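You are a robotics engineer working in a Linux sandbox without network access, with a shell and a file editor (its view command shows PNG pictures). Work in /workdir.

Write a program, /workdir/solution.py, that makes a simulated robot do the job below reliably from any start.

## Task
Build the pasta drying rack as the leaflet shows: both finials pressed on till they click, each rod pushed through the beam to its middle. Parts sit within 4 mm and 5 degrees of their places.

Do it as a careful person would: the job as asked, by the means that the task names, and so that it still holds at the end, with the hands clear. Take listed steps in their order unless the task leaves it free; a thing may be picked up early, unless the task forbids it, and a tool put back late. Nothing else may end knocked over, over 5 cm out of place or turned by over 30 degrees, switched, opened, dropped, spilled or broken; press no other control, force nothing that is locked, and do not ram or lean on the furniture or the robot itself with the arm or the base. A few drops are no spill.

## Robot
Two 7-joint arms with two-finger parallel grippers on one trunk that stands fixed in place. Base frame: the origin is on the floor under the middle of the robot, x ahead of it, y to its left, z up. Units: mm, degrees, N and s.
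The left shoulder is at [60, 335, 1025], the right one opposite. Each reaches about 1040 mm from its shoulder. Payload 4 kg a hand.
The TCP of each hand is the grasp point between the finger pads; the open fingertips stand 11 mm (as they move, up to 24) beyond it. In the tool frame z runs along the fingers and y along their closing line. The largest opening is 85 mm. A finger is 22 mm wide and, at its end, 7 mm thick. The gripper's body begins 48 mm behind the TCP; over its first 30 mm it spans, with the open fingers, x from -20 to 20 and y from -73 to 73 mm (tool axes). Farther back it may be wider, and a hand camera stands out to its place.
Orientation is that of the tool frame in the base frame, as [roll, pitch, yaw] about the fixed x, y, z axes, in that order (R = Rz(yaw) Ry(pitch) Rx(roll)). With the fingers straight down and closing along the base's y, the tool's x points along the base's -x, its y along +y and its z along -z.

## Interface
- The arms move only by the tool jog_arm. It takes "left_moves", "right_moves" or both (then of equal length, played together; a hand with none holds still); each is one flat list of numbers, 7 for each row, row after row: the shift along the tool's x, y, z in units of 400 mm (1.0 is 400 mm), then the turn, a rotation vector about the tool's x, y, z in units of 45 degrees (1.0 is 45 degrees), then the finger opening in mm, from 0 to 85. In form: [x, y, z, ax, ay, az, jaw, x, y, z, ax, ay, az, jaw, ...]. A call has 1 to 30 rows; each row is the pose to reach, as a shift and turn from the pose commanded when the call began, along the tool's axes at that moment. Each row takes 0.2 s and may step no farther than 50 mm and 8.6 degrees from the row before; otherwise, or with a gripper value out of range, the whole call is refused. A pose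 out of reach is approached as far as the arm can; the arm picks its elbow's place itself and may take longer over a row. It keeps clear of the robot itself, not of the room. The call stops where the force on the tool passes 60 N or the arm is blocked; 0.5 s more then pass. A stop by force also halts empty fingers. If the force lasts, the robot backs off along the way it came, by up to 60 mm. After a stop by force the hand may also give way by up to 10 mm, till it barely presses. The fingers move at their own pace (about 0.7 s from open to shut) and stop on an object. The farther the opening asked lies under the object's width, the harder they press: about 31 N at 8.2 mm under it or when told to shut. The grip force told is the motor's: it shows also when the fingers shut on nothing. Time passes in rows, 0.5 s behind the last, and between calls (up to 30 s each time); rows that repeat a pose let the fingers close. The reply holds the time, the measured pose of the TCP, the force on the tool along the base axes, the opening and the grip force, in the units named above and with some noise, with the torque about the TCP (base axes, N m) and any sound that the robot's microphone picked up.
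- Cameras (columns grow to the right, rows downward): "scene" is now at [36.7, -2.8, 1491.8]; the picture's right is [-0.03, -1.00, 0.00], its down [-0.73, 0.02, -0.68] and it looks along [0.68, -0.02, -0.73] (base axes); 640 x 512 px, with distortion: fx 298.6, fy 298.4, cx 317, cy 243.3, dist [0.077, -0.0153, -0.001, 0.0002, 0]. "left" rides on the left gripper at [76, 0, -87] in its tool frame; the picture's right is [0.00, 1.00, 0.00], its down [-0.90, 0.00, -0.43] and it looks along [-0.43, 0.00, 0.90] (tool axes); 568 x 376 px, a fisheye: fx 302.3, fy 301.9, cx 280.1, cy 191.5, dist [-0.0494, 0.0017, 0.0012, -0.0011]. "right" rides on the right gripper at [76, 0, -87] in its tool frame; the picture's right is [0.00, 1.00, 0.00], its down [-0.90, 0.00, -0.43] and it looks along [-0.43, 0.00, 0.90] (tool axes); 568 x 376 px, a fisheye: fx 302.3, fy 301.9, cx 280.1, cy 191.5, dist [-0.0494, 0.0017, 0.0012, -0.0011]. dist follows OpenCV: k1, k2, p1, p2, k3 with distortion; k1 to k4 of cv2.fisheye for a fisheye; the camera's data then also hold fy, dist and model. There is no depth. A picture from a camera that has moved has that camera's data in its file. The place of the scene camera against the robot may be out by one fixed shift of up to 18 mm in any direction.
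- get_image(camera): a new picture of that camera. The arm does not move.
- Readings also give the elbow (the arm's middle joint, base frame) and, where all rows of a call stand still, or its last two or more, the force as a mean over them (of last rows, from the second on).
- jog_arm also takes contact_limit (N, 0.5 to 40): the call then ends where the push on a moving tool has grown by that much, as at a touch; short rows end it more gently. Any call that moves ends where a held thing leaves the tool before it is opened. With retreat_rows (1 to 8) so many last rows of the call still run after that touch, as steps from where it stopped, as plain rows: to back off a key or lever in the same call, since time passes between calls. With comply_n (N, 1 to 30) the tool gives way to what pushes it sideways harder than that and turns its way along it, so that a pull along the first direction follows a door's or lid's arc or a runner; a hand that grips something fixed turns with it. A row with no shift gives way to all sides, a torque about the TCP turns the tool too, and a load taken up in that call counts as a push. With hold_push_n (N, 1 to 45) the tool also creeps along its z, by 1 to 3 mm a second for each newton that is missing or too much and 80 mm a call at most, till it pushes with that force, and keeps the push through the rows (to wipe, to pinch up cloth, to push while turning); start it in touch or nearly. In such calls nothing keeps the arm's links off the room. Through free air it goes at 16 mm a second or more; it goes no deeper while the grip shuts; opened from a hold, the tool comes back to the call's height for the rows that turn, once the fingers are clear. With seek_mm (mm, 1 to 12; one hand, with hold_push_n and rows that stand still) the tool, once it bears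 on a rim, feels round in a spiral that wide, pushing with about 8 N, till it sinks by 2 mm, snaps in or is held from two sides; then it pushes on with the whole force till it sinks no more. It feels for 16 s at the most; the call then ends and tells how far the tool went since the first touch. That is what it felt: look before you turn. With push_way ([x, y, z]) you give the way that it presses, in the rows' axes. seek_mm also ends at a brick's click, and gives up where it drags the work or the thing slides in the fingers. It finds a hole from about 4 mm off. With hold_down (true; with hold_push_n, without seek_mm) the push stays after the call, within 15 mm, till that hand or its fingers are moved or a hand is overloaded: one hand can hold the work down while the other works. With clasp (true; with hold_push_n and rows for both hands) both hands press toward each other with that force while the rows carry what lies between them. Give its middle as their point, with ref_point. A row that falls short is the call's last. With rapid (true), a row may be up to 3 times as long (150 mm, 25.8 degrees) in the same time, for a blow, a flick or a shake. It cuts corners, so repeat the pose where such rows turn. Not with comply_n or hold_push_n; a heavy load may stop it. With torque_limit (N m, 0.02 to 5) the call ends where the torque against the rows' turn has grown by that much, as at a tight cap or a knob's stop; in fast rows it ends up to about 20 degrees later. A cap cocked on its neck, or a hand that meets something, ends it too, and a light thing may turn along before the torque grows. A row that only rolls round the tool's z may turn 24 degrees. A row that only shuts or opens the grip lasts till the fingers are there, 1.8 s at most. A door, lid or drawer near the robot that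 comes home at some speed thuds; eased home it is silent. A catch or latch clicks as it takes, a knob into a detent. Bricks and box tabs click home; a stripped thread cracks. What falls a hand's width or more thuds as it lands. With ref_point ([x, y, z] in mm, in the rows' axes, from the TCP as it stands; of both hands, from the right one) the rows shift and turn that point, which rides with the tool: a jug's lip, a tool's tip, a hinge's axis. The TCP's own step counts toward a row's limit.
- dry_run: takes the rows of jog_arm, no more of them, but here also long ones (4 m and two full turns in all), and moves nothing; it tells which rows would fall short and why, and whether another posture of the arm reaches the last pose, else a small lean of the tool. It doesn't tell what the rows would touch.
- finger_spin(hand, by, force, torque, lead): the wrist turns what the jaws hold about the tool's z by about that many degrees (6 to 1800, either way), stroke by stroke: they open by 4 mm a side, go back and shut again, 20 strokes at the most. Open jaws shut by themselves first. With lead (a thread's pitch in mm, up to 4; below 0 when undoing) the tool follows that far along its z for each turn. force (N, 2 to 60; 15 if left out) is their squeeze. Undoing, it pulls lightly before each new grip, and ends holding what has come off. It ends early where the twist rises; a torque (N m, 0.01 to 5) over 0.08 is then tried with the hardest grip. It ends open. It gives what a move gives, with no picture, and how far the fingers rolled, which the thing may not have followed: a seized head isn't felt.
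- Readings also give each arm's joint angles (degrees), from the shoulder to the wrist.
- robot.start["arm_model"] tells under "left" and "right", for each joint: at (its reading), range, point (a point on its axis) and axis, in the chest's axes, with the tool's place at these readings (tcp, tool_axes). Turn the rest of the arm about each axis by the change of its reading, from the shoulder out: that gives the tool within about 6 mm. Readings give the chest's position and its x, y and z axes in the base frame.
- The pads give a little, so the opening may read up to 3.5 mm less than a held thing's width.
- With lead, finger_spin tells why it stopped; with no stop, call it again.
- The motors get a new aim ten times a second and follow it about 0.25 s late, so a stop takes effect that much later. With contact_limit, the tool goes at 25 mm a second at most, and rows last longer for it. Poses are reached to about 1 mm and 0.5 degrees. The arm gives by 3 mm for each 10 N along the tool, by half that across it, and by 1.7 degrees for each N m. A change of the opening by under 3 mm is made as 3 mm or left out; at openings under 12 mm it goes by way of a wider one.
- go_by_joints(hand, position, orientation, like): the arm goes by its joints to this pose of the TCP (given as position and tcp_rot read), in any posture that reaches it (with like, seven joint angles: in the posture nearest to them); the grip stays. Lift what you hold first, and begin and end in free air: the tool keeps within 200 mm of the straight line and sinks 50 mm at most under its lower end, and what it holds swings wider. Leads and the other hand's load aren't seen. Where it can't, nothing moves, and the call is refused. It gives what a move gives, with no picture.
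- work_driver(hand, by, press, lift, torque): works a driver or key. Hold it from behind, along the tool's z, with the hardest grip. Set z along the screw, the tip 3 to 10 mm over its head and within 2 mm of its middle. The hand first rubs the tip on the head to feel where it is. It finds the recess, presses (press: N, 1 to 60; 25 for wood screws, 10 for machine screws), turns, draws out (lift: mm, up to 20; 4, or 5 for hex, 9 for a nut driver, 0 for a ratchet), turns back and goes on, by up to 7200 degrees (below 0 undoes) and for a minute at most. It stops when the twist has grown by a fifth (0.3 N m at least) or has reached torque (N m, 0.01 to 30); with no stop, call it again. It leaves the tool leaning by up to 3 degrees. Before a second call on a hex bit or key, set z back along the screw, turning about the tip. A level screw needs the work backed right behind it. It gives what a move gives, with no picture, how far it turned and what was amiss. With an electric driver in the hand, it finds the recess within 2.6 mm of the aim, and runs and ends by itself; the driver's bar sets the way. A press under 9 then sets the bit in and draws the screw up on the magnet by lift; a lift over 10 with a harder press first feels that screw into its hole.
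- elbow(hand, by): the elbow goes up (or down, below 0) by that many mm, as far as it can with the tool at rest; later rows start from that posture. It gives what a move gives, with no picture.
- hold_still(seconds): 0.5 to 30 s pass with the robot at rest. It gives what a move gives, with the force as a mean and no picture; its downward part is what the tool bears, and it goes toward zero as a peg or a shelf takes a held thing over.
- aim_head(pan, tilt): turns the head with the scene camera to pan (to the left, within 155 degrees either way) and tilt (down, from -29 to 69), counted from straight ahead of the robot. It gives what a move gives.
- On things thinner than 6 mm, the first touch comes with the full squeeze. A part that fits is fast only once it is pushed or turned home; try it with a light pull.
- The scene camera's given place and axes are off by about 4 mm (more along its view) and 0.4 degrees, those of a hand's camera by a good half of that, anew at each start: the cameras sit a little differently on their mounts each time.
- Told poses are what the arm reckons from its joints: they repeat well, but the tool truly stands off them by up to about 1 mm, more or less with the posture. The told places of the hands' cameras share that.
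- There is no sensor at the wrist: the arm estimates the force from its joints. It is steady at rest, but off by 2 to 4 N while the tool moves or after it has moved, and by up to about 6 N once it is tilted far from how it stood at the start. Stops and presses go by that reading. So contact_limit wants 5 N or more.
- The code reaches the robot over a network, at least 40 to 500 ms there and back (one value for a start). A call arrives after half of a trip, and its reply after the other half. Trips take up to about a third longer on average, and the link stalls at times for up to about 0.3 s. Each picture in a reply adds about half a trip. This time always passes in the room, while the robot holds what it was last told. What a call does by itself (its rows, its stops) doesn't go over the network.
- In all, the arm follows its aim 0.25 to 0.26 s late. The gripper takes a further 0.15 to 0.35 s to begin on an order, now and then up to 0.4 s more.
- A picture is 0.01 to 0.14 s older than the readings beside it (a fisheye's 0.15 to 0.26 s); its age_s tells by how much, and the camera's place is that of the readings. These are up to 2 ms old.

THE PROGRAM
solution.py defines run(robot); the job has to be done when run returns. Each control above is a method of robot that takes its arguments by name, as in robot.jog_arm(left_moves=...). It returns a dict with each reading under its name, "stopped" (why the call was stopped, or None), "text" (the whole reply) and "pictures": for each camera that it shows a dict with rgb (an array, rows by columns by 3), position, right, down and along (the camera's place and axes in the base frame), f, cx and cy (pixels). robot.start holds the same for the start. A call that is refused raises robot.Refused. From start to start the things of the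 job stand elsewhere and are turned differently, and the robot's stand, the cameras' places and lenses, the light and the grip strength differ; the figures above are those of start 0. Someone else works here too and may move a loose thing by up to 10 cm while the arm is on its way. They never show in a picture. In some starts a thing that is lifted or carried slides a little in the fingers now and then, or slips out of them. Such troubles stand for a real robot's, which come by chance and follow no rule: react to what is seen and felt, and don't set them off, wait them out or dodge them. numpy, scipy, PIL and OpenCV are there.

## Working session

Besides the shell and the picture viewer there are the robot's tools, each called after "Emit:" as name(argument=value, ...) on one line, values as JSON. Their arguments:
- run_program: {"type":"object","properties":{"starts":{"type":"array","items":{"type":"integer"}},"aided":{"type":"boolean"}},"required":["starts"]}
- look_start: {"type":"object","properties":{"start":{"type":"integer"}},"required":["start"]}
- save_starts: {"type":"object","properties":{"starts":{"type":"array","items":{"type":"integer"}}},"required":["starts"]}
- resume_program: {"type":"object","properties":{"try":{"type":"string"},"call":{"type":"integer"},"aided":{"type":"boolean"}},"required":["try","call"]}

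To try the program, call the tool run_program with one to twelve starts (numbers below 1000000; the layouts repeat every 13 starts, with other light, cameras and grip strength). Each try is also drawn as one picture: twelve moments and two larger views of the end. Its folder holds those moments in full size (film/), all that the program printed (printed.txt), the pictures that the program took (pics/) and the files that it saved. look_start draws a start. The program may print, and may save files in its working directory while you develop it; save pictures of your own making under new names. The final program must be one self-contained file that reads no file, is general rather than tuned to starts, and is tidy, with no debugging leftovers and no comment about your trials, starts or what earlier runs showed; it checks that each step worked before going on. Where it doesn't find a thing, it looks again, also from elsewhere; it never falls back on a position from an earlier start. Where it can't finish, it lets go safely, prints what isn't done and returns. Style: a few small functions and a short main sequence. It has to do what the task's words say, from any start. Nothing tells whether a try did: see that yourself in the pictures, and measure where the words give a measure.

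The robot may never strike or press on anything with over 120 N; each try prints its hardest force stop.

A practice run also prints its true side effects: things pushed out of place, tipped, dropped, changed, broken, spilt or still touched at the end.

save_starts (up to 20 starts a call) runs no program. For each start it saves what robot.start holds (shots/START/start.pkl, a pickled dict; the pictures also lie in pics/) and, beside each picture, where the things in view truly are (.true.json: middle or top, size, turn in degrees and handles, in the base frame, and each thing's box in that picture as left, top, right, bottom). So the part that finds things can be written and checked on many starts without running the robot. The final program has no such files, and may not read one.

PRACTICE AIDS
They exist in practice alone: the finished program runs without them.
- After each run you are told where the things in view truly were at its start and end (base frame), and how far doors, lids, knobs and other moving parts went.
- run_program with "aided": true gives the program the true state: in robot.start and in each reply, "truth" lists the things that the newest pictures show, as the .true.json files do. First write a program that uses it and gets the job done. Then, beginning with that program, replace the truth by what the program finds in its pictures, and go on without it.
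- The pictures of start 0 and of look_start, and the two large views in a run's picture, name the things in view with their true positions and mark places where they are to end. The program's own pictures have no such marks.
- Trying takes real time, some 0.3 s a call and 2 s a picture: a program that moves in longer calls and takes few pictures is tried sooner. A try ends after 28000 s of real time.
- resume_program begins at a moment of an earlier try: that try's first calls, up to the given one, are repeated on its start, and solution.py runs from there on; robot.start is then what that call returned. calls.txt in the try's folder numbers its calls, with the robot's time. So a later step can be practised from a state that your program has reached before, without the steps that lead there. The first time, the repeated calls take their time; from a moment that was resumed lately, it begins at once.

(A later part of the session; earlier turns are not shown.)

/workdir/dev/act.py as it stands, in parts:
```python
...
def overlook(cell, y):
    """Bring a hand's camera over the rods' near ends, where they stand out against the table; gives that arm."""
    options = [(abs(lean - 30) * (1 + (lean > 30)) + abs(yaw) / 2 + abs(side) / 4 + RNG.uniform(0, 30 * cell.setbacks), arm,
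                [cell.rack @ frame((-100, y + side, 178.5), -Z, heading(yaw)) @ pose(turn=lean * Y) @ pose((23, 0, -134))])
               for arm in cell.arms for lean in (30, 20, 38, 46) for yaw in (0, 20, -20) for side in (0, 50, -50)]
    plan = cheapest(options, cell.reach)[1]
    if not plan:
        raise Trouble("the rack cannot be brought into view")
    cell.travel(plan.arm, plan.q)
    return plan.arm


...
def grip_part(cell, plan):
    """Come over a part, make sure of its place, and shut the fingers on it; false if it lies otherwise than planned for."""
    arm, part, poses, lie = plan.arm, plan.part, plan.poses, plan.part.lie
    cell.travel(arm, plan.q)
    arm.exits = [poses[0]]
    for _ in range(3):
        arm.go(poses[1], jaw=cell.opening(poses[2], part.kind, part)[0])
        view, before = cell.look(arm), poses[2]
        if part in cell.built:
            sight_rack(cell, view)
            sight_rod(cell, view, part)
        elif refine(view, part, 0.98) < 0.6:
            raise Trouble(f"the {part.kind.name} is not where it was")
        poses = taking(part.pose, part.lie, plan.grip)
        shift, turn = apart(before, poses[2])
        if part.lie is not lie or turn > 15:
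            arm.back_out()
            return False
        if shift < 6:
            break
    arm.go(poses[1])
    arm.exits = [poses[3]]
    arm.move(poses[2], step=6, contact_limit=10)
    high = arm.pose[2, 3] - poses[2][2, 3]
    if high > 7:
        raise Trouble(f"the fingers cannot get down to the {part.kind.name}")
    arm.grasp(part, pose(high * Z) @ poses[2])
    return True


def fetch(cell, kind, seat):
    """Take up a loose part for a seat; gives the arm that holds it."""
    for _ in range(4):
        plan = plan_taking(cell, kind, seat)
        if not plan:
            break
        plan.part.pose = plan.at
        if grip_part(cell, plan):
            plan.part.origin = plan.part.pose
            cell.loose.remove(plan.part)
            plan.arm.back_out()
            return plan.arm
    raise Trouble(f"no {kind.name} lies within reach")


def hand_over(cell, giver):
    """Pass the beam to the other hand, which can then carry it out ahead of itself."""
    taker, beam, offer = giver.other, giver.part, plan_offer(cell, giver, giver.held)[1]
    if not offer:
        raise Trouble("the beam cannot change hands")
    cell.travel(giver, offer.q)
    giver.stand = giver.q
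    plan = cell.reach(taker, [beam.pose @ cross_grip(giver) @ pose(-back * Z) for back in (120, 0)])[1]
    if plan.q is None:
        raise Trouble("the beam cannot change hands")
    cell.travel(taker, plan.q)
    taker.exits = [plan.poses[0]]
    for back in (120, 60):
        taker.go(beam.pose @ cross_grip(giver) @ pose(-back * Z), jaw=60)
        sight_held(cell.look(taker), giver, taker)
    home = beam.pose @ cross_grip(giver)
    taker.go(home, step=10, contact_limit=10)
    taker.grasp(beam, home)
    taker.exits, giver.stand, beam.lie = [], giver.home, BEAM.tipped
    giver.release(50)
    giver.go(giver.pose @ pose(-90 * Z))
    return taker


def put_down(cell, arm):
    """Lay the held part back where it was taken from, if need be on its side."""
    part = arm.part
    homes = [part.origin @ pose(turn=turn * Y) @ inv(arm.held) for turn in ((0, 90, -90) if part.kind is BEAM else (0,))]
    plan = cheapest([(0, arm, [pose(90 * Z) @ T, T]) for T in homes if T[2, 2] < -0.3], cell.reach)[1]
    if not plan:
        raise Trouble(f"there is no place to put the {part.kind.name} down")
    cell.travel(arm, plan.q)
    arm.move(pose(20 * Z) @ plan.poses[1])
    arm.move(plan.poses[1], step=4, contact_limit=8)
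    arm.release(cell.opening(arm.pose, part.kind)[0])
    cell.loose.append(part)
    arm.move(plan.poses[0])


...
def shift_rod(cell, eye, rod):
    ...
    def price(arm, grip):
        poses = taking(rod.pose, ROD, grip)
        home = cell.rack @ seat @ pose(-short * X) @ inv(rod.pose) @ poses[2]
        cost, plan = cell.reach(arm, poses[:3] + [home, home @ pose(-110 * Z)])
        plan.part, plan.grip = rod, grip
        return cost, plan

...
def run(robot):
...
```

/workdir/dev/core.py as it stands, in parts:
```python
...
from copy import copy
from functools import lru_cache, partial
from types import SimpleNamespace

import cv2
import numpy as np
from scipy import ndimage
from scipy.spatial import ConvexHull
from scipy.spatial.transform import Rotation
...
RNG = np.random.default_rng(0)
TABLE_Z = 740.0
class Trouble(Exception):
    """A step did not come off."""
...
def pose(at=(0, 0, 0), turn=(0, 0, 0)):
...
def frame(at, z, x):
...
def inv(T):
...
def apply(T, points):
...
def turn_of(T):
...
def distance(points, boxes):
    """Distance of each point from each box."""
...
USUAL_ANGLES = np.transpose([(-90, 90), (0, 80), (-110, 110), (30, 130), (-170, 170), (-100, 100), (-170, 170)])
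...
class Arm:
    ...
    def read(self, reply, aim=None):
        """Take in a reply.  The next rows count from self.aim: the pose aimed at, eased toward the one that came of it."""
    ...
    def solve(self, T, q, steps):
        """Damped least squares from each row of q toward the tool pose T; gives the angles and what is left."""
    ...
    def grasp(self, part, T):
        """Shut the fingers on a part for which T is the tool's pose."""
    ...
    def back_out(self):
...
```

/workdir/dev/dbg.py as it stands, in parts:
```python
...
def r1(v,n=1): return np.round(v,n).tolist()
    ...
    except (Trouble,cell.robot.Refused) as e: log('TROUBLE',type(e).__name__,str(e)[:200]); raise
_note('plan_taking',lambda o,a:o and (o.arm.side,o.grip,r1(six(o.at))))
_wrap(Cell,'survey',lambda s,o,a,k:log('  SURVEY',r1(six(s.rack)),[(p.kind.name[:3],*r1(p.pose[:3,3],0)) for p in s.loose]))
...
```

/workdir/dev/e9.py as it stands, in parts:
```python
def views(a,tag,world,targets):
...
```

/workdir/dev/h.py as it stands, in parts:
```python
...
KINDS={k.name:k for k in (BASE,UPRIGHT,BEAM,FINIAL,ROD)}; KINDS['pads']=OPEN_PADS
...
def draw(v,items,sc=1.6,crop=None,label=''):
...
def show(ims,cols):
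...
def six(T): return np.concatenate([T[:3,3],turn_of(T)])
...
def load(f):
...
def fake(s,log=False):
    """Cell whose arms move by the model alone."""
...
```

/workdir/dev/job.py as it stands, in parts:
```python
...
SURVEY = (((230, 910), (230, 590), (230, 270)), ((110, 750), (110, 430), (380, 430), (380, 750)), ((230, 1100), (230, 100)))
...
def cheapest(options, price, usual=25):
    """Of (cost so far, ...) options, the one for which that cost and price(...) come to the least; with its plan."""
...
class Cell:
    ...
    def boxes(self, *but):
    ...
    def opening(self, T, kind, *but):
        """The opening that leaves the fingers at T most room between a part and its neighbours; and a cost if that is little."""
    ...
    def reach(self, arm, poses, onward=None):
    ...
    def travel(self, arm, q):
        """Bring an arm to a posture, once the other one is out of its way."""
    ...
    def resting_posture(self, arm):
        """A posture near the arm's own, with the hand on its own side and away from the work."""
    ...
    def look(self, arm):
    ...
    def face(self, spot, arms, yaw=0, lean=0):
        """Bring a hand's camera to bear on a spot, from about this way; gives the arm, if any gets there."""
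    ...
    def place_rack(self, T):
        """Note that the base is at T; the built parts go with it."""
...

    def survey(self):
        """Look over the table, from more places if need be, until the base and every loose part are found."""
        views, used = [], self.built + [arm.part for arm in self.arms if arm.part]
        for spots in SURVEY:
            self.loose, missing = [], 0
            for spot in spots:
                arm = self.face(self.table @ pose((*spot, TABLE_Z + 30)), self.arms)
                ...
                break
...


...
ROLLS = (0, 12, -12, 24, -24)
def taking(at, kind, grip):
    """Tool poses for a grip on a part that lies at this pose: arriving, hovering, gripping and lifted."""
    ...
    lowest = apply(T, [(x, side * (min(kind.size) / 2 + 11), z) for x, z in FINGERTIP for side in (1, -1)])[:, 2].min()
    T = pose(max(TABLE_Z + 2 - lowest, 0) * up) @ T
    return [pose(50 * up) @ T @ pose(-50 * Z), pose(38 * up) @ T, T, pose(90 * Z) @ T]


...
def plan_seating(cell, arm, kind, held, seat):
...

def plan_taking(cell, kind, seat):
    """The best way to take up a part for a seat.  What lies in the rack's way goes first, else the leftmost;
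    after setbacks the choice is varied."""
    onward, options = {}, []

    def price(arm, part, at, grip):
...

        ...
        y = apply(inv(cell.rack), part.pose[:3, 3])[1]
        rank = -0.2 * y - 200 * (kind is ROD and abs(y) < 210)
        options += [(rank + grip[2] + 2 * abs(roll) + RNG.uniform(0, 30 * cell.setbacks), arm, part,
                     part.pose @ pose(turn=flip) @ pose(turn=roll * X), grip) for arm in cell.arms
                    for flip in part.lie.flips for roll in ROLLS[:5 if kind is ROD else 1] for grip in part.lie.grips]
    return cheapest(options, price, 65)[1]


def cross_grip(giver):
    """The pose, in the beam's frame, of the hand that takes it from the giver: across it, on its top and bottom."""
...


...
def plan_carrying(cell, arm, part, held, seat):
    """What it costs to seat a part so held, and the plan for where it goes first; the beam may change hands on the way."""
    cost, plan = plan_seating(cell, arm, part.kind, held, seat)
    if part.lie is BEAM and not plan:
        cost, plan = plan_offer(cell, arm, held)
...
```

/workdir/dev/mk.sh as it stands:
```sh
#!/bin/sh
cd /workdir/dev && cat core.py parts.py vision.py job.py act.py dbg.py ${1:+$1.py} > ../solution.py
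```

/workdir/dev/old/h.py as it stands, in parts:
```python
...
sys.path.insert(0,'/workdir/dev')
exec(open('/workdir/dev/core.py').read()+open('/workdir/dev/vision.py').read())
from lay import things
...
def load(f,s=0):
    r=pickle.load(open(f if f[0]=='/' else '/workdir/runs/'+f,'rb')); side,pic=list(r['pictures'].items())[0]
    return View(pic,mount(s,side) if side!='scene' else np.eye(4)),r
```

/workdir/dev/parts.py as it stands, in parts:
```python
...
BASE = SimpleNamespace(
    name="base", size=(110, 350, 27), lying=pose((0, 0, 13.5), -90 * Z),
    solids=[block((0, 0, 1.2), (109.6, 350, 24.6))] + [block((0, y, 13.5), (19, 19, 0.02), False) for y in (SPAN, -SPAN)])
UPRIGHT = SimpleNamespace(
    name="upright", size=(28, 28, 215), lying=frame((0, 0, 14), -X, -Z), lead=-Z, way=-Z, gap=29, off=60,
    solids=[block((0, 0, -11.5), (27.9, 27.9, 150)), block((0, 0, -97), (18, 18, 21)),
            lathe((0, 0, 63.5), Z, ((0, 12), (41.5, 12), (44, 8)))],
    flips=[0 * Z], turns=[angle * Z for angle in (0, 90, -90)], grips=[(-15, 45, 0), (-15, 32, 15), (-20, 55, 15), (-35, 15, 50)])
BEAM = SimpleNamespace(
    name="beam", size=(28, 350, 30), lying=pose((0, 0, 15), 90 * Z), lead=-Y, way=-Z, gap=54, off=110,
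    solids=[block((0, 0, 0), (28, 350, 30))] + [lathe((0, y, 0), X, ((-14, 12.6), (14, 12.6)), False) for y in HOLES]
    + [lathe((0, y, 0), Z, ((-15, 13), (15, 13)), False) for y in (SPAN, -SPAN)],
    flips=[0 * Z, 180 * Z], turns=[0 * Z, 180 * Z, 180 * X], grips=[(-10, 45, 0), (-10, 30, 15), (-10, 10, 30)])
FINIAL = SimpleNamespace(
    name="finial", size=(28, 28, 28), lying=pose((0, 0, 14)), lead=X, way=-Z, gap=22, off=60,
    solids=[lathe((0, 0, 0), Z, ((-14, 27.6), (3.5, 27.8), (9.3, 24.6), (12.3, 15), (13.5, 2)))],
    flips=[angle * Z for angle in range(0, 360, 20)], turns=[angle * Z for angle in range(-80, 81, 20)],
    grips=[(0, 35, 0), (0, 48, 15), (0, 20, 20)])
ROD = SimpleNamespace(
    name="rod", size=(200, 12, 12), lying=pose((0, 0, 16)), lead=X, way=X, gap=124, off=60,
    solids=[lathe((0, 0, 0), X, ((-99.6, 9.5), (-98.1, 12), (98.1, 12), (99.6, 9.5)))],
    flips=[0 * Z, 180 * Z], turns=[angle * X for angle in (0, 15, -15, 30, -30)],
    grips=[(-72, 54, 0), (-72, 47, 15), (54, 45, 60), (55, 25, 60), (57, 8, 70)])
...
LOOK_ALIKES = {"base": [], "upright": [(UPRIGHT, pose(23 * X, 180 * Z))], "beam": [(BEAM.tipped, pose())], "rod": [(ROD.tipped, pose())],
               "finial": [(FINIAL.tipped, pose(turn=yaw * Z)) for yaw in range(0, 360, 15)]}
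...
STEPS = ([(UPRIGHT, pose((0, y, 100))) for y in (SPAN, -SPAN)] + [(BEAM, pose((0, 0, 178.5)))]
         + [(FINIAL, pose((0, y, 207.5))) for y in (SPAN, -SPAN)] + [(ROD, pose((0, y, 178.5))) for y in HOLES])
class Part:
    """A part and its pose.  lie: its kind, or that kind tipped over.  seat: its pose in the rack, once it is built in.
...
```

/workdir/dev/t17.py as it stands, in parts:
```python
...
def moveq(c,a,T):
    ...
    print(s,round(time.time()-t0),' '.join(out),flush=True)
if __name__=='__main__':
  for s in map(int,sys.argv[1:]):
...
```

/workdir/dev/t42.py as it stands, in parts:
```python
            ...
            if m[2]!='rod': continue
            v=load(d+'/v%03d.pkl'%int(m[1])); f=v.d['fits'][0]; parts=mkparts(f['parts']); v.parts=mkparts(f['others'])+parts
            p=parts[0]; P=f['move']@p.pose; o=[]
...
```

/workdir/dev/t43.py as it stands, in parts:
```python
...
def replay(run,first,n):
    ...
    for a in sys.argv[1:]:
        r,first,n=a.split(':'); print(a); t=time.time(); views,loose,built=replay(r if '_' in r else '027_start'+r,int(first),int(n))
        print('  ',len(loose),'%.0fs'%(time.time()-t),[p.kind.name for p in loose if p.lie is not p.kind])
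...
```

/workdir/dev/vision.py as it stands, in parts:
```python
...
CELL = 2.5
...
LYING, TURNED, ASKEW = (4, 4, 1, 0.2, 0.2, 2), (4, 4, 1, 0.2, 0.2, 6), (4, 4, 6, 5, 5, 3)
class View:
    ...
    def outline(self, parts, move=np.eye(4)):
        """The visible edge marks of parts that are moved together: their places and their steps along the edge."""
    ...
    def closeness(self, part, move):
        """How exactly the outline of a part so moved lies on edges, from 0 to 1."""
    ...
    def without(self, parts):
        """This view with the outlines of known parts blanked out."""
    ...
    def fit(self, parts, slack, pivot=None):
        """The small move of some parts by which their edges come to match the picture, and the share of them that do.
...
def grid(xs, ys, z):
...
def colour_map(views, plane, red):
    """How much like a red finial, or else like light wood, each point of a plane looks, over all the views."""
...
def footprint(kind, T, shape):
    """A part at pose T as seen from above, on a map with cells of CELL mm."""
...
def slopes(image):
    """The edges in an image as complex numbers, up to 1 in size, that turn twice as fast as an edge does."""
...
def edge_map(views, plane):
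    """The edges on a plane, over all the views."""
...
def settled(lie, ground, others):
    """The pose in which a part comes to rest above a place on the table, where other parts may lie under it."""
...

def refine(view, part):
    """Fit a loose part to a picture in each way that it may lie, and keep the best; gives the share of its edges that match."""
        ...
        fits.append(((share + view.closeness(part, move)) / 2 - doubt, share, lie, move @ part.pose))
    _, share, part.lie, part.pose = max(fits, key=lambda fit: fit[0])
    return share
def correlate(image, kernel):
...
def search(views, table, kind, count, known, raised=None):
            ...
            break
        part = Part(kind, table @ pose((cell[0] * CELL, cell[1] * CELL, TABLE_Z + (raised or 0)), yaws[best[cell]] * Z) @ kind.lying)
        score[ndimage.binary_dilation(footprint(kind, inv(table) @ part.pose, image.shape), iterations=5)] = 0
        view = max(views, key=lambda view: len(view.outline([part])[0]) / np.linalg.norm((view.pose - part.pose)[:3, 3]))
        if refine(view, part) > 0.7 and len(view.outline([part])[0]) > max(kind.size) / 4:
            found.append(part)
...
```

```bash
cd /workdir/dev; export OMP_NUM_THREADS=1; python t43.py 38:39:9 40:8:3 42:8:3 43:12:9 44:16:9 45:12:9 47:24:9 48:35:3 49:84:9 2>&1 | cut -c1-200
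```

```text
38:39:9
   27 beam 1 1.9s [([406.0, 599.0, 779.0, 94.0, 49.0, -94.0], False)]
   11 7s ['rod', 'rod', 'rod', 'beam']
40:8:3
   13 6s []
42:8:3
   13 5s []
43:12:9
   27 upright 1 3.3s [([780.0, -171.0, 781.0, 61.0, 74.0, -61.0], True)]
   12 10s []
44:16:9
   27 upright 1 3.3s [([708.0, -167.0, 781.0, -116.0, 20.0, 117.0], True)]
   12 10s []
45:12:9
   27 upright 1 3.2s []
   14 upright 1 3.2s [([684.0, 59.0, 783.0, 126.0, 0.0, -128.0], True)]
   12 13s ['rod']
47:24:9
   27 finial 1 4.4s []
   14 finial 1 2.9s [([763.0, 163.0, 781.0, -0.0, -0.0, -0.0], True)]
   10 13s ['rod', 'rod']
48:35:3
   9 4s ['finial']
49:84:9
   27 rod 1 1.9s [([629.0, -157.0, 761.0, -13.0, 2.0, 162.0], False)]
   3 4s ['rod']
```

View /workdir/pics/a.png

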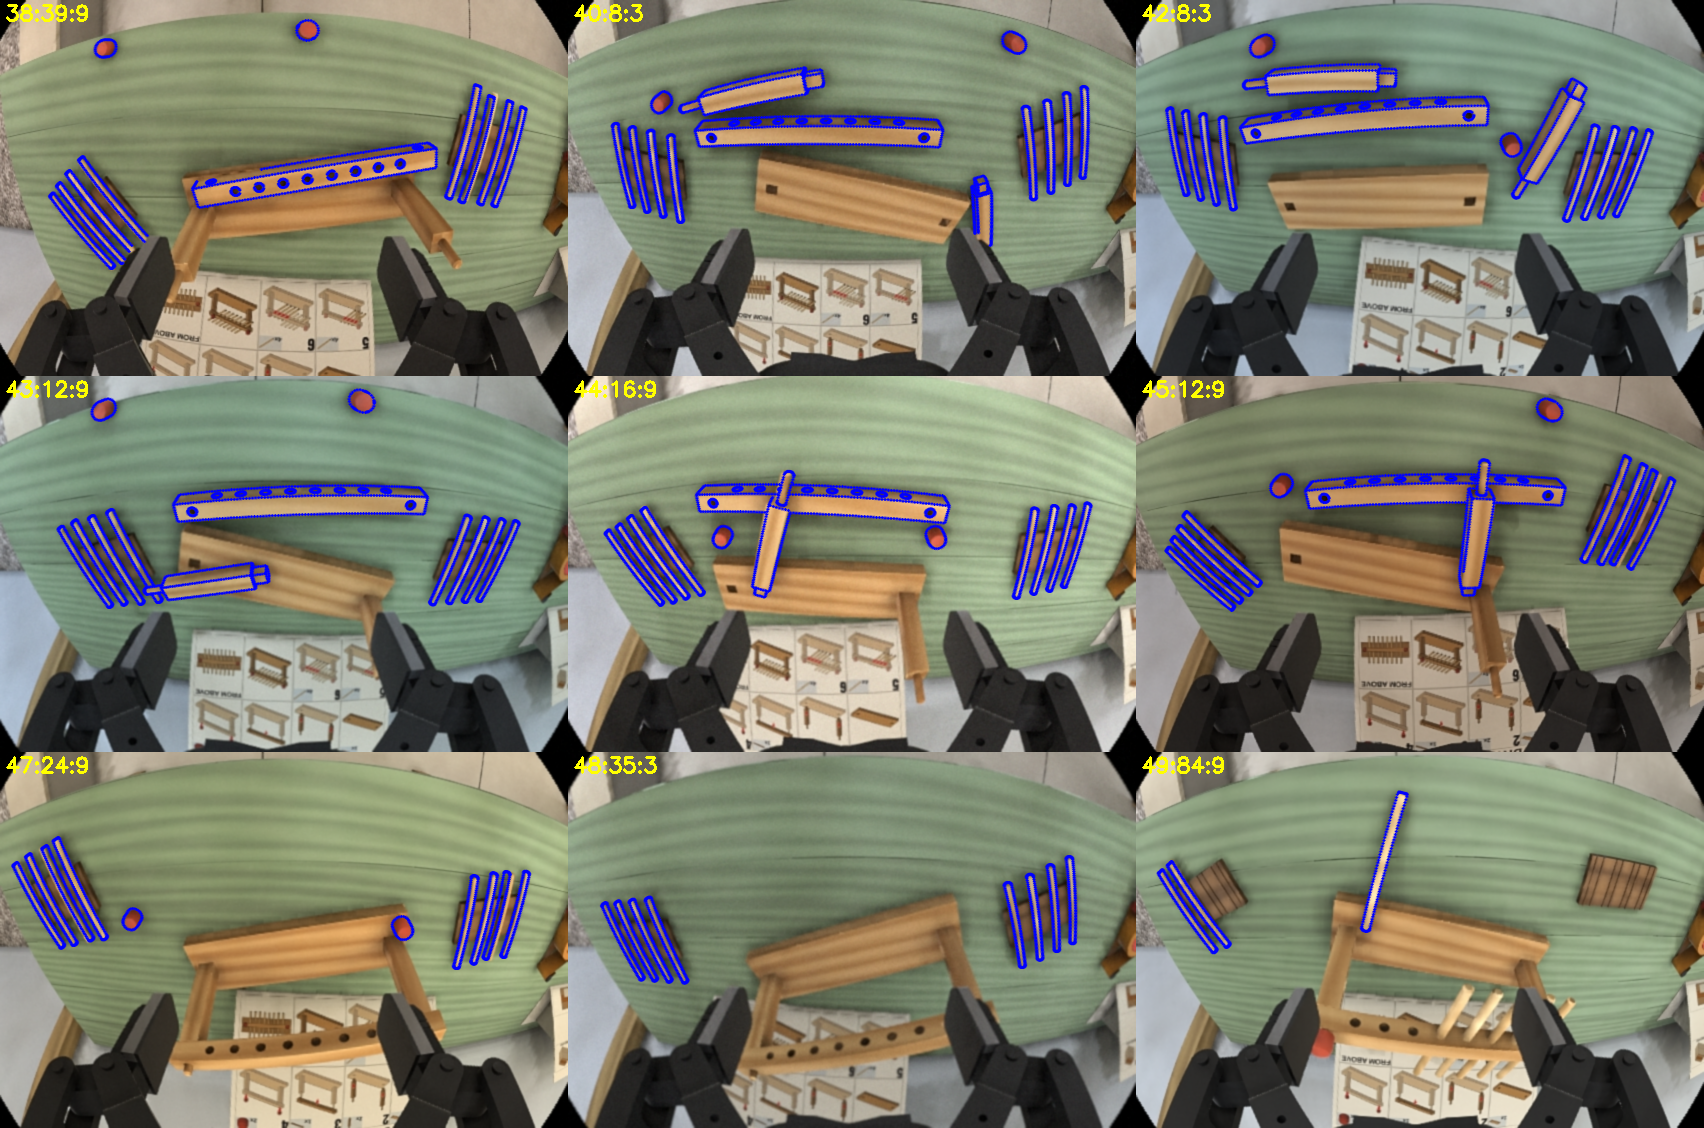

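```bash
cd /workdir/dev; export OMP_NUM_THREADS=1; cat > t44.py <<'E'
import t43,h
from h import *
src=open('vision.py').read(); src=src[src.index('def refine('):]
src=src.replace("    _, share, part.lie, part.pose = max(","    LAST[:]=fits\n    _, share, part.lie, part.pose = max(")
src=src.replace("        if refine(view, part) > 0.7 and","        sh=refine(view,part); note(kind,raised,score0,sh,part,view,views)\n        if sh > 0.7 and").replace("        part = Part(kind, table @","        score0=score[cell]\n        part = Part(kind, table @")
LAST=[]
def note(kind,raised,sc,sh,part,view,views):
    if raised is not None: print('      cand %s %.2f share %.2f'%(raised,sc,sh),part.pose[:3,3].round(),len(view.outline([part])[0]))
    elif kind is ROD: print(' v%d:%.2f/%.2f/%.2f'%(views.index(view),LAST[0][0],LAST[1][0],LAST[3][0]),end='')
h.LAST=LAST; h.note=note; exec(src,vars(h)); t43.search=h.search
for a in sys.argv[1:]:
    r,first,n=a.split(':'); print(a); t43.replay(r if '_' in r else '027_start'+r,int(first),int(n)); print()
E
python t44.py 38:39:9 43:12:9 44:16:9 45:12:9 47:24:9 49:84:9 2>&1 | cut -c1-220
```

```text
38:39:9
 v5:0.89/0.79/0.86 v5:0.87/0.83/0.89 v5:0.85/0.74/0.88 v0:0.93/0.86/0.88 v0:0.92/0.85/0.86 v7:0.90/0.84/0.86 v5:0.89/0.81/0.88 v0:0.77/0.76/0.80      cand 27 0.85 share 0.89 [406. 599. 779.] 401
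   27 beam 1 2.0s [([406.0, 599.0, 779.0, 94.0, 49.0, -94.0], False)]

43:12:9
 v6:0.90/0.85/0.87 v6:0.85/0.79/0.79 v7:0.84/0.83/0.76 v2:0.94/0.84/0.85 v2:0.83/0.74/0.76 v5:0.95/0.82/0.76 v6:0.83/0.76/0.80 v5:0.94/0.84/0.81      cand 27 0.81 share 0.72 [ 780. -171.  781.] 187
   27 upright 1 3.2s [([780.0, -171.0, 781.0, 61.0, 74.0, -61.0], True)]

44:16:9
 v2:0.95/0.87/0.75 v6:0.91/0.84/0.85 v2:0.94/0.87/0.75 v8:0.89/0.85/0.74 v6:0.86/0.77/0.78 v7:0.90/0.82/0.82 v2:0.96/0.86/0.74 v6:0.79/0.76/0.71      cand 27 0.91 share 0.83 [ 708. -167.  781.] 171
   27 upright 1 3.1s [([708.0, -167.0, 781.0, -116.0, 20.0, 117.0], True)]

45:12:9
 v0:0.92/0.84/0.83 v7:0.87/0.85/0.90 v5:0.91/0.79/0.84 v2:0.86/0.85/0.76 v7:0.84/0.83/0.81 v5:0.95/0.84/0.88 v0:0.93/0.85/0.86 v2:0.78/0.71/0.75      cand 27 0.96 share 0.58 [686.  60. 781.] 163
   27 upright 1 3.1s []
      cand 14 0.70 share 0.76 [684.  59. 783.] 175
   14 upright 1 3.2s [([684.0, 59.0, 783.0, 126.0, 0.0, -128.0], True)]

47:24:9
 v2:0.94/0.86/0.87 v6:0.82/0.77/0.81 v2:0.91/0.87/0.86 v8:0.83/0.85/0.75 v7:0.89/0.86/0.91 v7:0.88/0.83/0.75 v6:0.79/0.73/0.78 v2:0.88/0.86/0.91      cand 27 0.72 share 0.60 [606. 614. 781.] 38
      cand 27 0.64 share 0.62 [760. 163. 781.] 25
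      cand 27 0.57 share 0.52 [707. 630. 754.] 48
      cand 27 0.39 share 0.35 [692. 610. 754.] 52
   27 finial 1 4.1s []
      cand 14 0.70 share 0.66 [609. 624. 768.] 38
      cand 14 0.68 share 0.73 [763. 163. 781.] 23
   14 finial 1 2.8s [([763.0, 163.0, 781.0, -0.0, -0.0, -0.0], True)]

49:84:9
 v8:0.87/0.87/0.83 v8:0.85/0.86/0.83 v1:0.69/0.60/0.65 v0:0.35/0.30/0.39      cand 27 0.55 share 0.91 [ 629. -157.  761.] 120
   27 rod 1 1.9s [([629.0, -157.0, 761.0, -13.0, 2.0, 162.0], False)]
```

```bash
cd /workdir/dev; export OMP_NUM_THREADS=1; python - <<'E'
def sub(f,a,b):
    s=open(f).read(); assert s.count(a)==1,(f,a,s.count(a)); open(f,'w').write(s.replace(a,b))
s=open('vision.py').read()
i=s.index('def refine(')
s=s[:i]+'''def refine(view, part, doubt):
    """Fit a loose part to a picture as it is thought to lie, and with some doubt in each other way that it may lie.
    The best is kept; gives the share of its edges that match."""
    ground = frame((*part.pose[:2, 3], TABLE_Z), Z, part.pose[:3, :3] @ part.lie.lying[0, :3])
    others, fits = [other for other in view.parts if other is not part], []
    guesses = [(0, part.lie, part.pose, LYING), (doubt + 0.07, part.lie, part.pose, ASKEW)]
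    guesses += [(doubt, lie, settled(lie, ground @ T, others), TURNED) for lie, T in [(part.kind, pose()), *LOOK_ALIKES[part.kind.name]]]
    for handicap, lie, part.pose, slack in guesses:
        move, share = view.fit([part], slack)
        fits.append(((share + view.closeness(part, move)) / 2 - handicap, share, lie, move @ part.pose))
    _, share, part.lie, part.pose = max(fits, key=lambda fit: fit[0])
    return share


def borne_out(views, part, doubt, least):
    """Fit a part to the view that shows most of it; true if that share of its edges match."""
    view = max(views, key=lambda view: len(view.outline([part])[0]) / np.linalg.norm((view.pose - part.pose)[:3, 3]))
    return refine(view, part, doubt) > least and len(view.outline([part])[0]) > max(part.kind.size) / 4


def table_map(table, height):
    return apply(table, grid(np.arange(0, 600, CELL), np.arange(0, 1200, CELL), TABLE_Z + height))


def match(image, kernel):
    return cv2.filter2D(np.float32(image), -1, np.float32(kernel / np.abs(kernel).sum()), borderType=cv2.BORDER_CONSTANT)


def candidates(table, kind, rate, least):
    """Likely parts of a kind, best first.  rate: gives for a footprint how well it suits each place on the table's map."""
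    half, yaws = int(max(kind.size) / 2 / CELL) + 10, range(0, 360 if kind is UPRIGHT else 180, 3)
    scores = [rate(footprint(kind, pose((half * CELL, half * CELL, 0), yaw * Z) @ kind.lying, (2 * half + 1,) * 2)) for yaw in yaws]
    score, best = np.max(scores, 0), np.argmax(scores, 0)
    for _ in range(13):
        cell = np.unravel_index(score.argmax(), score.shape)
        if score[cell] > least:
            T = pose((cell[0] * CELL, cell[1] * CELL, TABLE_Z), yaws[best[cell]] * Z) @ kind.lying
            score[ndimage.binary_dilation(footprint(kind, T, score.shape), iterations=5)] = 0
            yield Part(kind, table @ T)


def search(views, table, kind, known):
    """Parts of a kind that stand out from the table by their colour, apart from the known ones."""
    image = colour_map(views, table_map(table, kind.lying[2, 3] + min(kind.size) / 4), kind is FINIAL)
    for part in known:
        if part.pose[2, 3] < TABLE_Z + 40:
            image[ndimage.binary_dilation(footprint(part.kind, inv(table) @ part.pose, image.shape), iterations=2)] = 0

    def rate(inside):
        return match(image, inside) - match(image, np.abs(ndimage.distance_transform_edt(~inside) - 4) < 2.1)

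    yield from (part for part in candidates(table, kind, rate, 0.35) if borne_out(views, part, 0.1, 0.7))


def search_fallen(views, table, kind, known):
    """Parts of a kind that lie on or against the known ones, by the edges that these do not account for."""
    blanked = [view.without(known) for view in views]
    for height in (27, 14, 0):
        plane = table_map(table, height + min(kind.size) - 3)
        image, edges = colour_map(views, plane, kind is FINIAL), edge_map(blanked, plane)

        def rate(inside):
            rim = slopes(ndimage.gaussian_filter(60.0 * inside, 0.7)[..., None])
            return match(image, inside) * match_edges(edges, rim)

        for part in candidates(table, kind, rate, 0.22):
            part.pose = pose(height * Z) @ part.pose
            if borne_out(blanked, part, 0, 0.55):
                yield part
'''
s=s.replace('''def match(image, kernel):
    return cv2.filter2D(np.float32(image), -1, np.float32(kernel / np.abs(kernel).sum()), borderType=cv2.BORDER_CONSTANT)
''','''def match(image, pattern):
    """The mean of image times pattern, with the pattern laid on each place; both may be complex."""
    return signal.correlate(image, pattern / np.abs(pattern).sum(), "same", "fft").real
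''').replace('match_edges(','match(')
open('vision.py','w').write(s)
sub('core.py','from scipy import ndimage\n','from scipy import ndimage, signal\n')
sub('core.py','from functools import lru_cache, partial\n','from functools import lru_cache, partial\nfrom itertools import islice\n')
s=open('job.py').read()
i=s.index('    def survey(self)'); k=s.index('\n\n# -----',i)
s=s[:i]+'''    def gather(self, views, finder):
        """Add to the loose parts those that a finder sees in these views; true if none is missing then."""
        known = self.loose + self.built + [arm.part for arm in self.arms if arm.part]
        for kind in (BEAM, UPRIGHT, FINIAL, ROD):
            count = sum(step[0] is kind for step in STEPS) - sum(part.kind is kind for part in known)
            self.loose += islice(finder(views, self.table, kind, self.loose + self.built), count)
        return len(self.loose + self.built) + sum(bool(arm.part) for arm in self.arms) > len(STEPS)

    def survey(self):
        """Look over the table, from more places if need be, until the base and every loose part are found."""
        views = []
        for spots in SURVEY:
            self.loose = []
            for spot in spots:
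                arm = self.face(self.table @ pose((*spot, TABLE_Z + 30)), self.arms)
                views += [self.look(arm)] if arm else []
            for base in islice(search(views, self.table, BASE, []), 1):
                self.built = self.built or [Part(BASE, base.pose, np.eye(4))]
                self.place_rack(base.pose @ pose(turn=180 * Z * (base.pose[:3, 0] @ self.table[:3, 0] < 0)))
            if self.gather(views, search):
                return
        if not self.built:
            raise Trouble("the base is not in sight")
        self.gather(views, search_fallen)
'''+s[k:]
open('job.py','w').write(s)
sub('act.py','refine(view, part, 0.98) < 0.6','refine(view, part, 0.03) < 0.55')
E
cat > t43.py <<'E'
from h import *
import h
_b=h.borne_out
VERB=[False]
def bo(views,part,doubt,least):
    r=_b(views,part,doubt,least)
    if least<0.6: print('      cand',part.kind.name,r,part.pose[:3,3].round())
    return r
h.borne_out=bo
def replay(run,first,n):
    d='/workdir/runs/'+run
    views=[load(d+'/v%03d.pkl'%k) for k in range(first,first+n)]
    s=int(run.split('start')[1]); c=fake(s)
    c.built=built=[p for p in views[0].parts if p.kind.name!='hand']
    for v in views: v.parts=[p for p in v.parts if p.kind.name=='hand']+built
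    for p in built: p.seat=inv(built[0].pose)@p.pose
    for base in islice(search(views,c.table,BASE,[]),1):
        if not built: built.append(Part(BASE,base.pose,np.eye(4)))
        c.place_rack(base.pose@pose(turn=180*Z*(base.pose[:3,0]@c.table[:3,0]<0)))
    t=time.time(); ok=c.gather(views,search); n=len(c.loose); t1=time.time()
    if not ok: ok=c.gather(views,search_fallen)
    print('  ',ok,'%.0f+%.0fs'%(t1-t,time.time()-t1),[(p.kind.name,six(p.pose).round().tolist(),p.lie is p.kind) for k,p in enumerate(c.loose) if k>=n or p.lie is not p.kind])
    return c,views
if __name__=='__main__':
    ims=[]
    for a in sys.argv[1:]:
        r,first,n=a.split(':'); print(a); c,views=replay(r if '_' in r else '027_start'+r,int(first),int(n))
        v=views[1]; v.parts=v.parts+c.loose; ims.append(draw(v,[(c.loose,np.eye(4),(255,0,0))] if c.loose else [],1.0,label=a))
        pickle.dump(([(p.kind.name,p.lie is p.kind,p.pose) for p in c.loose],[(p.kind.name,p.seat) for p in c.built],c.rack),open('/tmp/case%s.pkl'%r,'wb'))
    show(ims,3)
E
python t43.py 38:39:9 40:8:3 42:8:3 43:12:9 44:16:9 45:12:9 47:24:9 48:35:3 49:84:9 2>&1 | cut -c1-200; python -c "
from h import *
c=fake(47); print(apply(inv(c.table),(606,614,750)))"
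```

```text
38:39:9
      cand beam True [406. 599. 779.]
   True 4+2s [('beam', [406.0, 599.0, 779.0, 94.0, 49.0, -94.0], False)]
Traceback (most recent call last):
  File "/workdir/dev/t43.py", line 29, in <module>
    pickle.dump(([(p.kind.name,p.lie is p.kind,p.pose) for p in c.loose],[(p.kind.name,p.seat) for p in c.built],c.rack),open('/tmp/case%s.pkl'%r,'wb'))
                                                                                                                 ^^^^^^
AttributeError: 'Cell' object has no attribute 'rack'. Did you mean: 'reach'?
[  82.57 1219.28  750.  ]
```

```bash
cd /workdir/dev; export OMP_NUM_THREADS=1; sed -i 's/    for p in built: p.seat=inv(built\[0\].pose)@p.pose/    for p in built: p.seat=inv(built[0].pose)@p.pose; c.rack=built[0].pose/' t43.py; python t43.py 38:39:9 40:8:3 42:8:3 43:12:9 44:16:9 45:12:9 47:24:9 48:35:3 49:84:9 2>&1 | cut -c1-200
```

```text
38:39:9
      cand beam True [406. 599. 779.]
   True 4+2s [('beam', [406.0, 599.0, 779.0, 94.0, 49.0, -94.0], False)]
40:8:3
   True 5+0s []
42:8:3
   True 5+0s []
43:12:9
      cand upright True [ 780. -171.  780.]
   True 6+2s [('upright', [780.0, -171.0, 780.0, 61.0, 74.0, -61.0], True)]
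44:16:9
      cand upright True [ 708. -167.  783.]
   True 6+2s [('upright', [708.0, -167.0, 783.0, -116.0, 20.0, 117.0], True)]
45:12:9
      cand upright True [685.  60. 783.]
   True 6+2s [('upright', [685.0, 60.0, 783.0, 126.0, 0.0, -128.0], True)]
47:24:9
      cand finial True [762. 163. 781.]
   True 3+2s [('finial', [762.0, 163.0, 781.0, 0.0, -0.0, 9.0], True)]
48:35:3
   True 2+0s [('finial', [902.0, -227.0, 754.0, 85.0, 58.0, -85.0], False)]
49:84:9
      cand rod True [ 629. -157.  761.]
   True 1+1s [('rod', [629.0, -157.0, 761.0, -13.0, 2.0, 162.0], False)]
```

```bash
cd /workdir/dev; export OMP_NUM_THREADS=1; python - <<'E'
def sub(f,a,b):
    s=open(f).read(); assert s.count(a)==1,(f,a,s.count(a)); open(f,'w').write(s.replace(a,b))
sub('job.py','''    T = pose(max(TABLE_Z + 2 - lowest, 0) * up) @ T
''','''    floor = max(at[2, 3] + grip[0] * lead[2] - kind.lying[2, 3], TABLE_Z)
    T = pose(max(floor + 1.3 - lowest, 0) * up) @ T
''')
sub('job.py','''def plan_taking(cell, kind, seat):
    """The best way to take up a part for a seat.  What lies in the rack's way goes first, else the leftmost;
    after setbacks the choice is varied."""
    onward, options = {}, []
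''','''def plan_laying(cell, arm, part, held):
    """The best free place before the rack to lay a held part, such that it is easy to take up for its seat."""
    line, options = np.outer(np.linspace(-0.5, 0.5, 15), X) * max(part.kind.size) + 10 * Z, []
    for x, y, yaw in RNG.uniform((50, 350, -95), (280, 850, 95), (600, 3)):
        ground = pose((x, y, TABLE_Z), yaw * Z)
        room = distance(apply(cell.table @ ground, line), cell.boxes(part)[1:]).min(initial=apply(ground, line)[:, 0].min())
        for turn in (0, 180)[:1 + (part.kind is BEAM)]:
            T = cell.table @ ground @ getattr(part.lie, "tipped" * (part.lie is ROD), part.lie).lying @ pose(turn=turn * Y) @ inv(held)
            if room > 28 and T[2, 2] < -0.3:
                options.append((2 * max(70 - room, 0) + abs(yaw) / 3, arm, [pose(90 * Z) @ T, T]))
    return cheapest(sorted(options, key=lambda option: option[0])[:20], cell.reach)


def plan_taking(cell, kind, seat):
    """The best way to take up a part for a seat, or with no seat, to lay it elsewhere.
    What has fallen or lies in the rack's way goes first, else the leftmost; after setbacks the choice is varied."""
    onward, options = {}, []
    plain = [(share * (max(kind.size) - 28), lean, 60 * abs(share) + abs(lean)) for share in (0, 0.25, -0.25) for lean in (0, -20, 25, 45)]
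''')
sub('job.py','''        rank = -0.2 * y - 200 * (kind is ROD and abs(y) < 210)
''','''        rank = -0.2 * y - 200 * (kind is ROD and abs(y) < 210) - 200 * (abs(part.pose[2, 3] - TABLE_Z - kind.lying[2, 3]) > 5)
''')
sub('job.py','''for roll in ROLLS[:5 if kind is ROD else 1] for grip in part.lie.grips]''','''for roll in ROLLS[:5 if kind is ROD else 1]
                    for grip in (plain if seat is None else part.lie.grips)]''')
sub('job.py','''    cost, plan = plan_seating(cell, arm, part.kind, held, seat)
    if part.lie''','''    if seat is None:
        return plan_laying(cell, arm, part, held)
    cost, plan = plan_seating(cell, arm, part.kind, held, seat)
    if part.lie''')
sub('job.py','''getattr(part.lie, "tipped" * (part.lie is ROD), part.lie).lying''','''lying''')
sub('job.py','''* max(part.kind.size) + 10 * Z, []
''','''* max(part.kind.size) + 10 * Z, []
    lying = (ROD.tipped if part.kind is ROD else part.lie).lying
''')
s=open('act.py').read()
i=s.index('def fetch('); k=s.index('def hand_over(')
s=s[:i]+'''def fetch(cell, kind, seat):
    """Take up a loose part for a seat; gives the arm that holds it.  One that lies awkwardly is first laid anew."""
    for _ in range(6):
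        direct = plan_taking(cell, kind, seat)
        plan = direct or plan_taking(cell, kind, None)
        if not plan:
            break
        plan.part.pose = plan.at
        if grip_part(cell, plan):
            cell.loose.remove(plan.part)
            plan.arm.back_out()
            if direct:
                return plan.arm
            put_down(cell, plan.arm)
    raise Trouble(f"no {kind.name} lies within reach")


'''+s[k:]
i=s.index('def put_down('); k=s.index('    if not plan:',i)
s=s[:i]+'''def put_down(cell, arm):
    """Lay the held part on a free place of the table."""
    part, plan = arm.part, plan_laying(cell, arm, arm.part, arm.held)[1]
'''+s[k:]
open('act.py','w').write(s)
E
cat > t45.py <<'E'
from t17 import *
import t17,h
def case(s):
    c=fake(s)
    for a in c.arms: a.stand=a.q; a.jaw=85; a.move=lambda T=None,a=a,**k: moveq(c,a,T)
    for a in c.arms: a.home=a.stand=c.resting_posture(a)
    loose,built,rack=pickle.load(open('/tmp/case%d.pkl'%s,'rb'))
    for n,same,T in loose:
        p=Part(KINDS[n],T); p.lie=p.kind if same else p.kind.tipped; c.loose.append(p)
    c.built=[Part(KINDS[n],rack,S) for n,S in built]; c.place_rack(rack)
    return c
def attempt(c,kind,seat):
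    out=[]
    for k in range(3):
        t=time.time(); d=plan_taking(c,kind,seat); p=d or plan_taking(c,kind,None)
        if not p: out.append('NONE %.0fs'%(time.time()-t)); break
        out.append('%s %s%s at%s %.0fs'%('direct' if d else 'relay',p.arm.side[0],tuple(round(g) for g in p.grip[:2]),p.at[:3,3].round().tolist(),time.time()-t))
        if d: break
        a=p.arm
        try:
            c.travel(a,p.q)
            for T in p.poses[:3]: a.move(T)
            c.loose.remove(p.part); a.part,a.held=p.part,inv(p.poses[2])@p.at; a.move(p.poses[3]); put_down(c,a)
        except Trouble as e: out.append(str(e)); break
    return out
if __name__=='__main__':
  for s in map(int,sys.argv[1:]):
    c=case(s); kind,seat=STEPS[len(c.built)-1]
    if s in (40,42): c.loose.remove(min((p for p in c.loose if p.kind is UPRIGHT),key=lambda p:p.pose[1,3]))
    print(s,kind.name,attempt(c,kind,seat),flush=True)
E
(python t45.py 38 40 42 43 44 > o1.txt 2>&1 &  python t45.py 45 47 48 49 > o2.txt 2>&1; wait); cat o1.txt o2.txt
```

```text
38 beam ['relay l(0, 0) at[406.0, 599.0, 779.0] 4s', 'direct l(-10, 45) at[345.0, 515.0, 754.0] 1s']
40 upright ['relay l(47, -20) at[860.0, 183.0, 754.0] 4s', 'direct r(-15, 32) at[568.0, -38.0, 754.0] 0s']
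42 upright ['relay l(0, 0) at[678.0, 191.0, 754.0] 2s', 'direct r(-15, 45) at[562.0, 177.0, 754.0] 0s']
43 upright ['NONE 4s']
44 upright ['direct r(-15, 45) at[708.0, -167.0, 783.0] 0s']
45 upright ['direct r(-15, 45) at[685.0, 60.0, 783.0] 0s']
47 finial ['direct l(0, 48) at[762.0, 163.0, 781.0] 3s']
48 finial ['NONE 7s']
49 rod ['direct l(-72, 54) at[629.0, -157.0, 761.0] 1s']
```

```bash
cd /workdir/dev; export OMP_NUM_THREADS=1; cat > t46.py <<'E'
from t45 import *
for s in (43,48):
    c=case(s); kind,seat=STEPS[len(c.built)-1]; part=[p for p in c.loose if p.kind is kind][0]
    print(s,'table',apply(inv(c.table),part.pose[:3,3]).round(),'rack',apply(inv(c.rack),part.pose[:3,3]).round(),'lead',(inv(c.rack)@part.pose)[:3,:3]@part.lie.lead)
    for grip in [(0,0),(0,-20),(0,25),(0,45),(0,-40),(-15,45),(-15,32)]:
        poses=taking(part.pose,part.lie,grip); held=inv(poses[2])@part.pose; o=[]
        for a in c.arms:
            q,miss=a.solve(poses[0],RNG.uniform(*USUAL_ANGLES,(70,7)),30); q=q[miss<1]
            r=a.room(q,c.boxes(),a.other.stand) if len(q) else None
            o.append((a.side[0],[round(np.linalg.norm(apply(T,-310*Z)-a.points[1])) for T in poses[::2]],None if r is None else (round(r.min(1).max()),int(r[r.min(1).argmax()].argmin())),round(min(c.reach(a,poses)[0],999)),round(min(plan_laying(c,a,part,held)[0],999))))
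        print('  ',grip,c.opening(poses[2],kind,part),o)
E
python t46.py 2>&1 | sed 's/np.float64//g' | cut -c1-220
```

```text
43 table [304. 468. 780.] rack [  27. -133.   28.] lead [-0.46  0.89 -0.  ]
   (0, 0) (44, 0) [('l', [899, 884], None, 999, 72), ('r', [763, 746], None, 999, 53)]
   (0, -20) (44, (5.024388897925569)) [('l', [813, 811], None, 999, 78), ('r', [772, 755], None, 999, 41)]
   (0, 25) (44, (6.182650184971685)) [('l', [1006, 980], None, 999, 46), ('r', [766, 750], None, 999, 60)]
   (0, 45) (44, 0) [('l', [1081, 1049], None, 999, 57), ('r', [779, 766], None, 999, 48)]
   (0, -40) (44, (0.6600456764452289)) [('l', [739, 751], None, 999, 77), ('r', [790, 775], None, 999, 73)]
   (-15, 45) (44, 0) [('l', [1093, 1062], None, 999, 47), ('r', [783, 770], None, 999, 57)]
   (-15, 32) (44, (5.2447641698270715)) [('l', [1046, 1018], None, 999, 55), ('r', [773, 757], None, 999, 37)]
48 table [428. 362. 754.] rack [  28. -260.    1.] lead [ 0.65  0.76 -0.  ]
   (0, 0) (44, 0) [('l', [1024, 1014], None, 999, 24), ('r', [862, 850], None, 999, 23)]
   (0, -20) (44, 0) [('l', [1003, 996], None, 999, 32), ('r', [924, 905], None, 999, 33)]
   (0, 25) (44, 0) [('l', [1062, 1049], None, 999, 22), ('r', [796, 794], None, 999, 22)]
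   (0, 45) (44, 0) [('l', [1097, 1082], None, 999, 24), ('r', [761, 769], None, 999, 25)]
   (0, -40) (44, 0) [('l', [992, 990], None, 999, 999), ('r', [984, 961], None, 999, 999)]
   (-15, 45) (44, 0) [('l', [1103, 1088], None, 999, 26), ('r', [758, 765], None, 999, 25)]
   (-15, 32) (44, 0) [('l', [1080, 1065], None, 999, 24), ('r', [777, 778], None, 999, 24)]
```

```bash
cd /workdir/dev; export OMP_NUM_THREADS=1; python - <<'E'
def sub(f,a,b):
    s=open(f).read(); assert s.count(a)==1,(f,a,s.count(a)); open(f,'w').write(s.replace(a,b))
s=open('job.py').read()
i=s.index('def plan_taking('); k=s.index('def cross_grip(')
s=s[:i]+'''def plan_taking(cell, kind, seat):
    """The best way to take up a part for a seat, or with no seat, to lay it elsewhere.
    What has fallen or lies in the rack's way goes first, else the leftmost; after setbacks the choice is varied."""
    plain = [(share * (max(kind.size) - 28), lean, 60 * abs(share) + abs(lean)) for share in (0, 0.25, -0.25) for lean in (0, -20, 25, 45)]
    onward, options = {}, []

    def price(arm, part, at, roll, grip):
        poses = taking(at @ roll, part.lie, grip)
        held = inv(poses[2]) @ at @ roll
        key = arm, grip, held[:3, :3].round().tobytes()
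        if key not in onward:
            onward[key] = plan_carrying(cell, arm, part, held, seat)
        if not onward[key][1]:
            return np.inf, None
        cost, plan = cell.reach(arm, poses, onward[key][1].q)
        plan.part, plan.at, plan.roll, plan.grip = part, at, roll, grip
        return cost + onward[key][0] + (cost < np.inf and cell.opening(poses[2], kind, part)[1]), plan

    for part in (part for part in cell.loose if part.kind is kind):
        y = apply(inv(cell.rack), part.pose[:3, 3])[1]
        rank = -0.2 * y - 200 * (kind is ROD and abs(y) < 210) - 200 * (abs(part.pose[2, 3] - TABLE_Z - kind.lying[2, 3]) > 5)
        options += [(rank + grip[2] + 2 * abs(roll) + RNG.uniform(0, 30 * cell.setbacks), arm, part,
                     part.pose @ pose(turn=flip), pose(turn=roll * part.lie.lead), grip)
                    for arm in cell.arms for flip in part.lie.flips for roll in (ROLLS if kind is ROD or seat is None else [0])
                    for grip in (plain if seat is None else part.lie.grips)]
    return cheapest(options, price, 65)[1]


'''+s[k:]
open('job.py','w').write(s)
sub('act.py','poses = taking(part.pose, part.lie, plan.grip)','poses = taking(part.pose @ plan.roll, part.lie, plan.grip)')
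sub('act.py','''    arm.grasp(part, pose(high * Z) @ poses[2])
''','''    part.pose = part.pose @ plan.roll
    arm.grasp(part, pose(high * Z) @ poses[2])
''')
sub('act.py','plan.part, plan.grip = rod, grip','plan.part, plan.roll, plan.grip = rod, np.eye(4), grip')
sub('t45.py','inv(p.poses[2])@p.at;','inv(p.poses[2])@p.at@p.roll;')
sub('t17.py','inv(p.poses[2])@p.at;','inv(p.poses[2])@p.at@p.roll;')
sub('dbg.py','(o.arm.side,o.grip,r1(six(o.at)))','(o.arm.side,o.grip,r1(six(o.at)),r1(turn_of(o.roll),0),"relay"*(a[2] is None))')
E
(python t45.py 43 > o1.txt 2>&1 &  python t45.py 48 > o2.txt 2>&1; wait); cat o1.txt o2.txt; cat t35.py
```

```text
43 upright ['relay r(0, 0) at[780.0, -171.0, 780.0] 7s', 'direct r(-15, 32) at[569.0, -287.0, 754.0] 0s']
48 finial ['relay r(0, 45) at[902.0, -227.0, 754.0] 19s', 'direct r(-12, 32) at[657.0, -85.0, 754.0] 1s']
# the last part of a kind, displaced: is there a plan?
from t17 import *
rng=np.random.default_rng(int(sys.argv[1])); step=int(sys.argv[2]); N=int(sys.argv[3]); far=float(sys.argv[4]); yawmax=float(sys.argv[5]); tip=len(sys.argv)>6
kind,seat=STEPS[step]; bad=[]; t0=time.time()
for n in range(N):
    s=n%13; c=setup(s)
    for k,st in STEPS[:step]:
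        l=[p for p in c.loose if p.kind is k]; c.loose.remove(l[rng.integers(len(l))]); c.built.append(Part(k,c.rack@st,st))
    p=[p for p in c.loose if p.kind is kind][0]; g0=p.pose@inv(kind.lying); p.lie=kind.tipped if tip else kind
    while True:
        g=pose(heading(rng.uniform(0,360))*far*np.sqrt(rng.uniform()))@g0@pose(turn=rng.uniform(-yawmax,yawmax)*Z)
        p.pose=g@(pose(6*Z) if kind is ROD else p.lie.lying)
        pts=apply(p.pose,np.concatenate([x.marks[:,0] for x in kind.solids]))
        if distance(pts,c.boxes(p)[1:]).min()>10 and apply(inv(c.table),pts)[:,:2].min()>5: break
    if not plan_taking(c,kind,seat):
        T=inv(c.rack)@g; bad.append('%d:%s/%.0f'%(s,T[:2,3].round().astype(int).tolist(),turn_of(T)[2]))
print(kind.name,'tip' if tip else '',len(bad),'of',N,'%.0fs'%(time.time()-t0),' '.join(bad))
```

```bash
cd /workdir/dev; export OMP_NUM_THREADS=1; python - <<'E'
s=open('t35.py').read()
s=s.replace("from t17 import *","from t45 import *").replace("p.pose=g@(pose(6*Z) if kind is ROD else p.lie.lying)","p.pose=g@p.lie.lying").replace("    if not plan_taking(c,kind,seat):","    o=attempt(c,kind,seat); rel+=len(o)>1\n    if not o[-1].startswith('direct'):").replace("bad=[];","bad=[]; rel=0;").replace("turn_of(T)[2]))","turn_of(T)[2])+'x'*(len(o)>1))").replace("'of',N,","'of',N,'relays',rel,")
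open('t35.py','w').write(s)
E
( (timeout 280 python t35.py 1 1 26 120 180; timeout 280 python t35.py 1 2 26 100 40 tip) > o1.txt 2>&1 &  (timeout 280 python t35.py 1 4 26 130 180 tip; timeout 280 python t35.py 1 12 26 150 180 tip) > o2.txt 2>&1; wait); cat o1.txt o2.txt | cut -c1-400
```

```text
upright  0 of 26 relays 2 20s 
beam tip 0 of 26 relays 0 20s 
finial tip 0 of 26 relays 3 83s 
rod tip 0 of 26 relays 0 107s 
```

```bash
cd /workdir; sh dev/mk.sh inj; python -c "
import ast;ast.parse(open('solution.py').read())"; python -m pyflakes solution.py 2>&1 | head -5
```

```text
python3.13: No module named pyflakes
```

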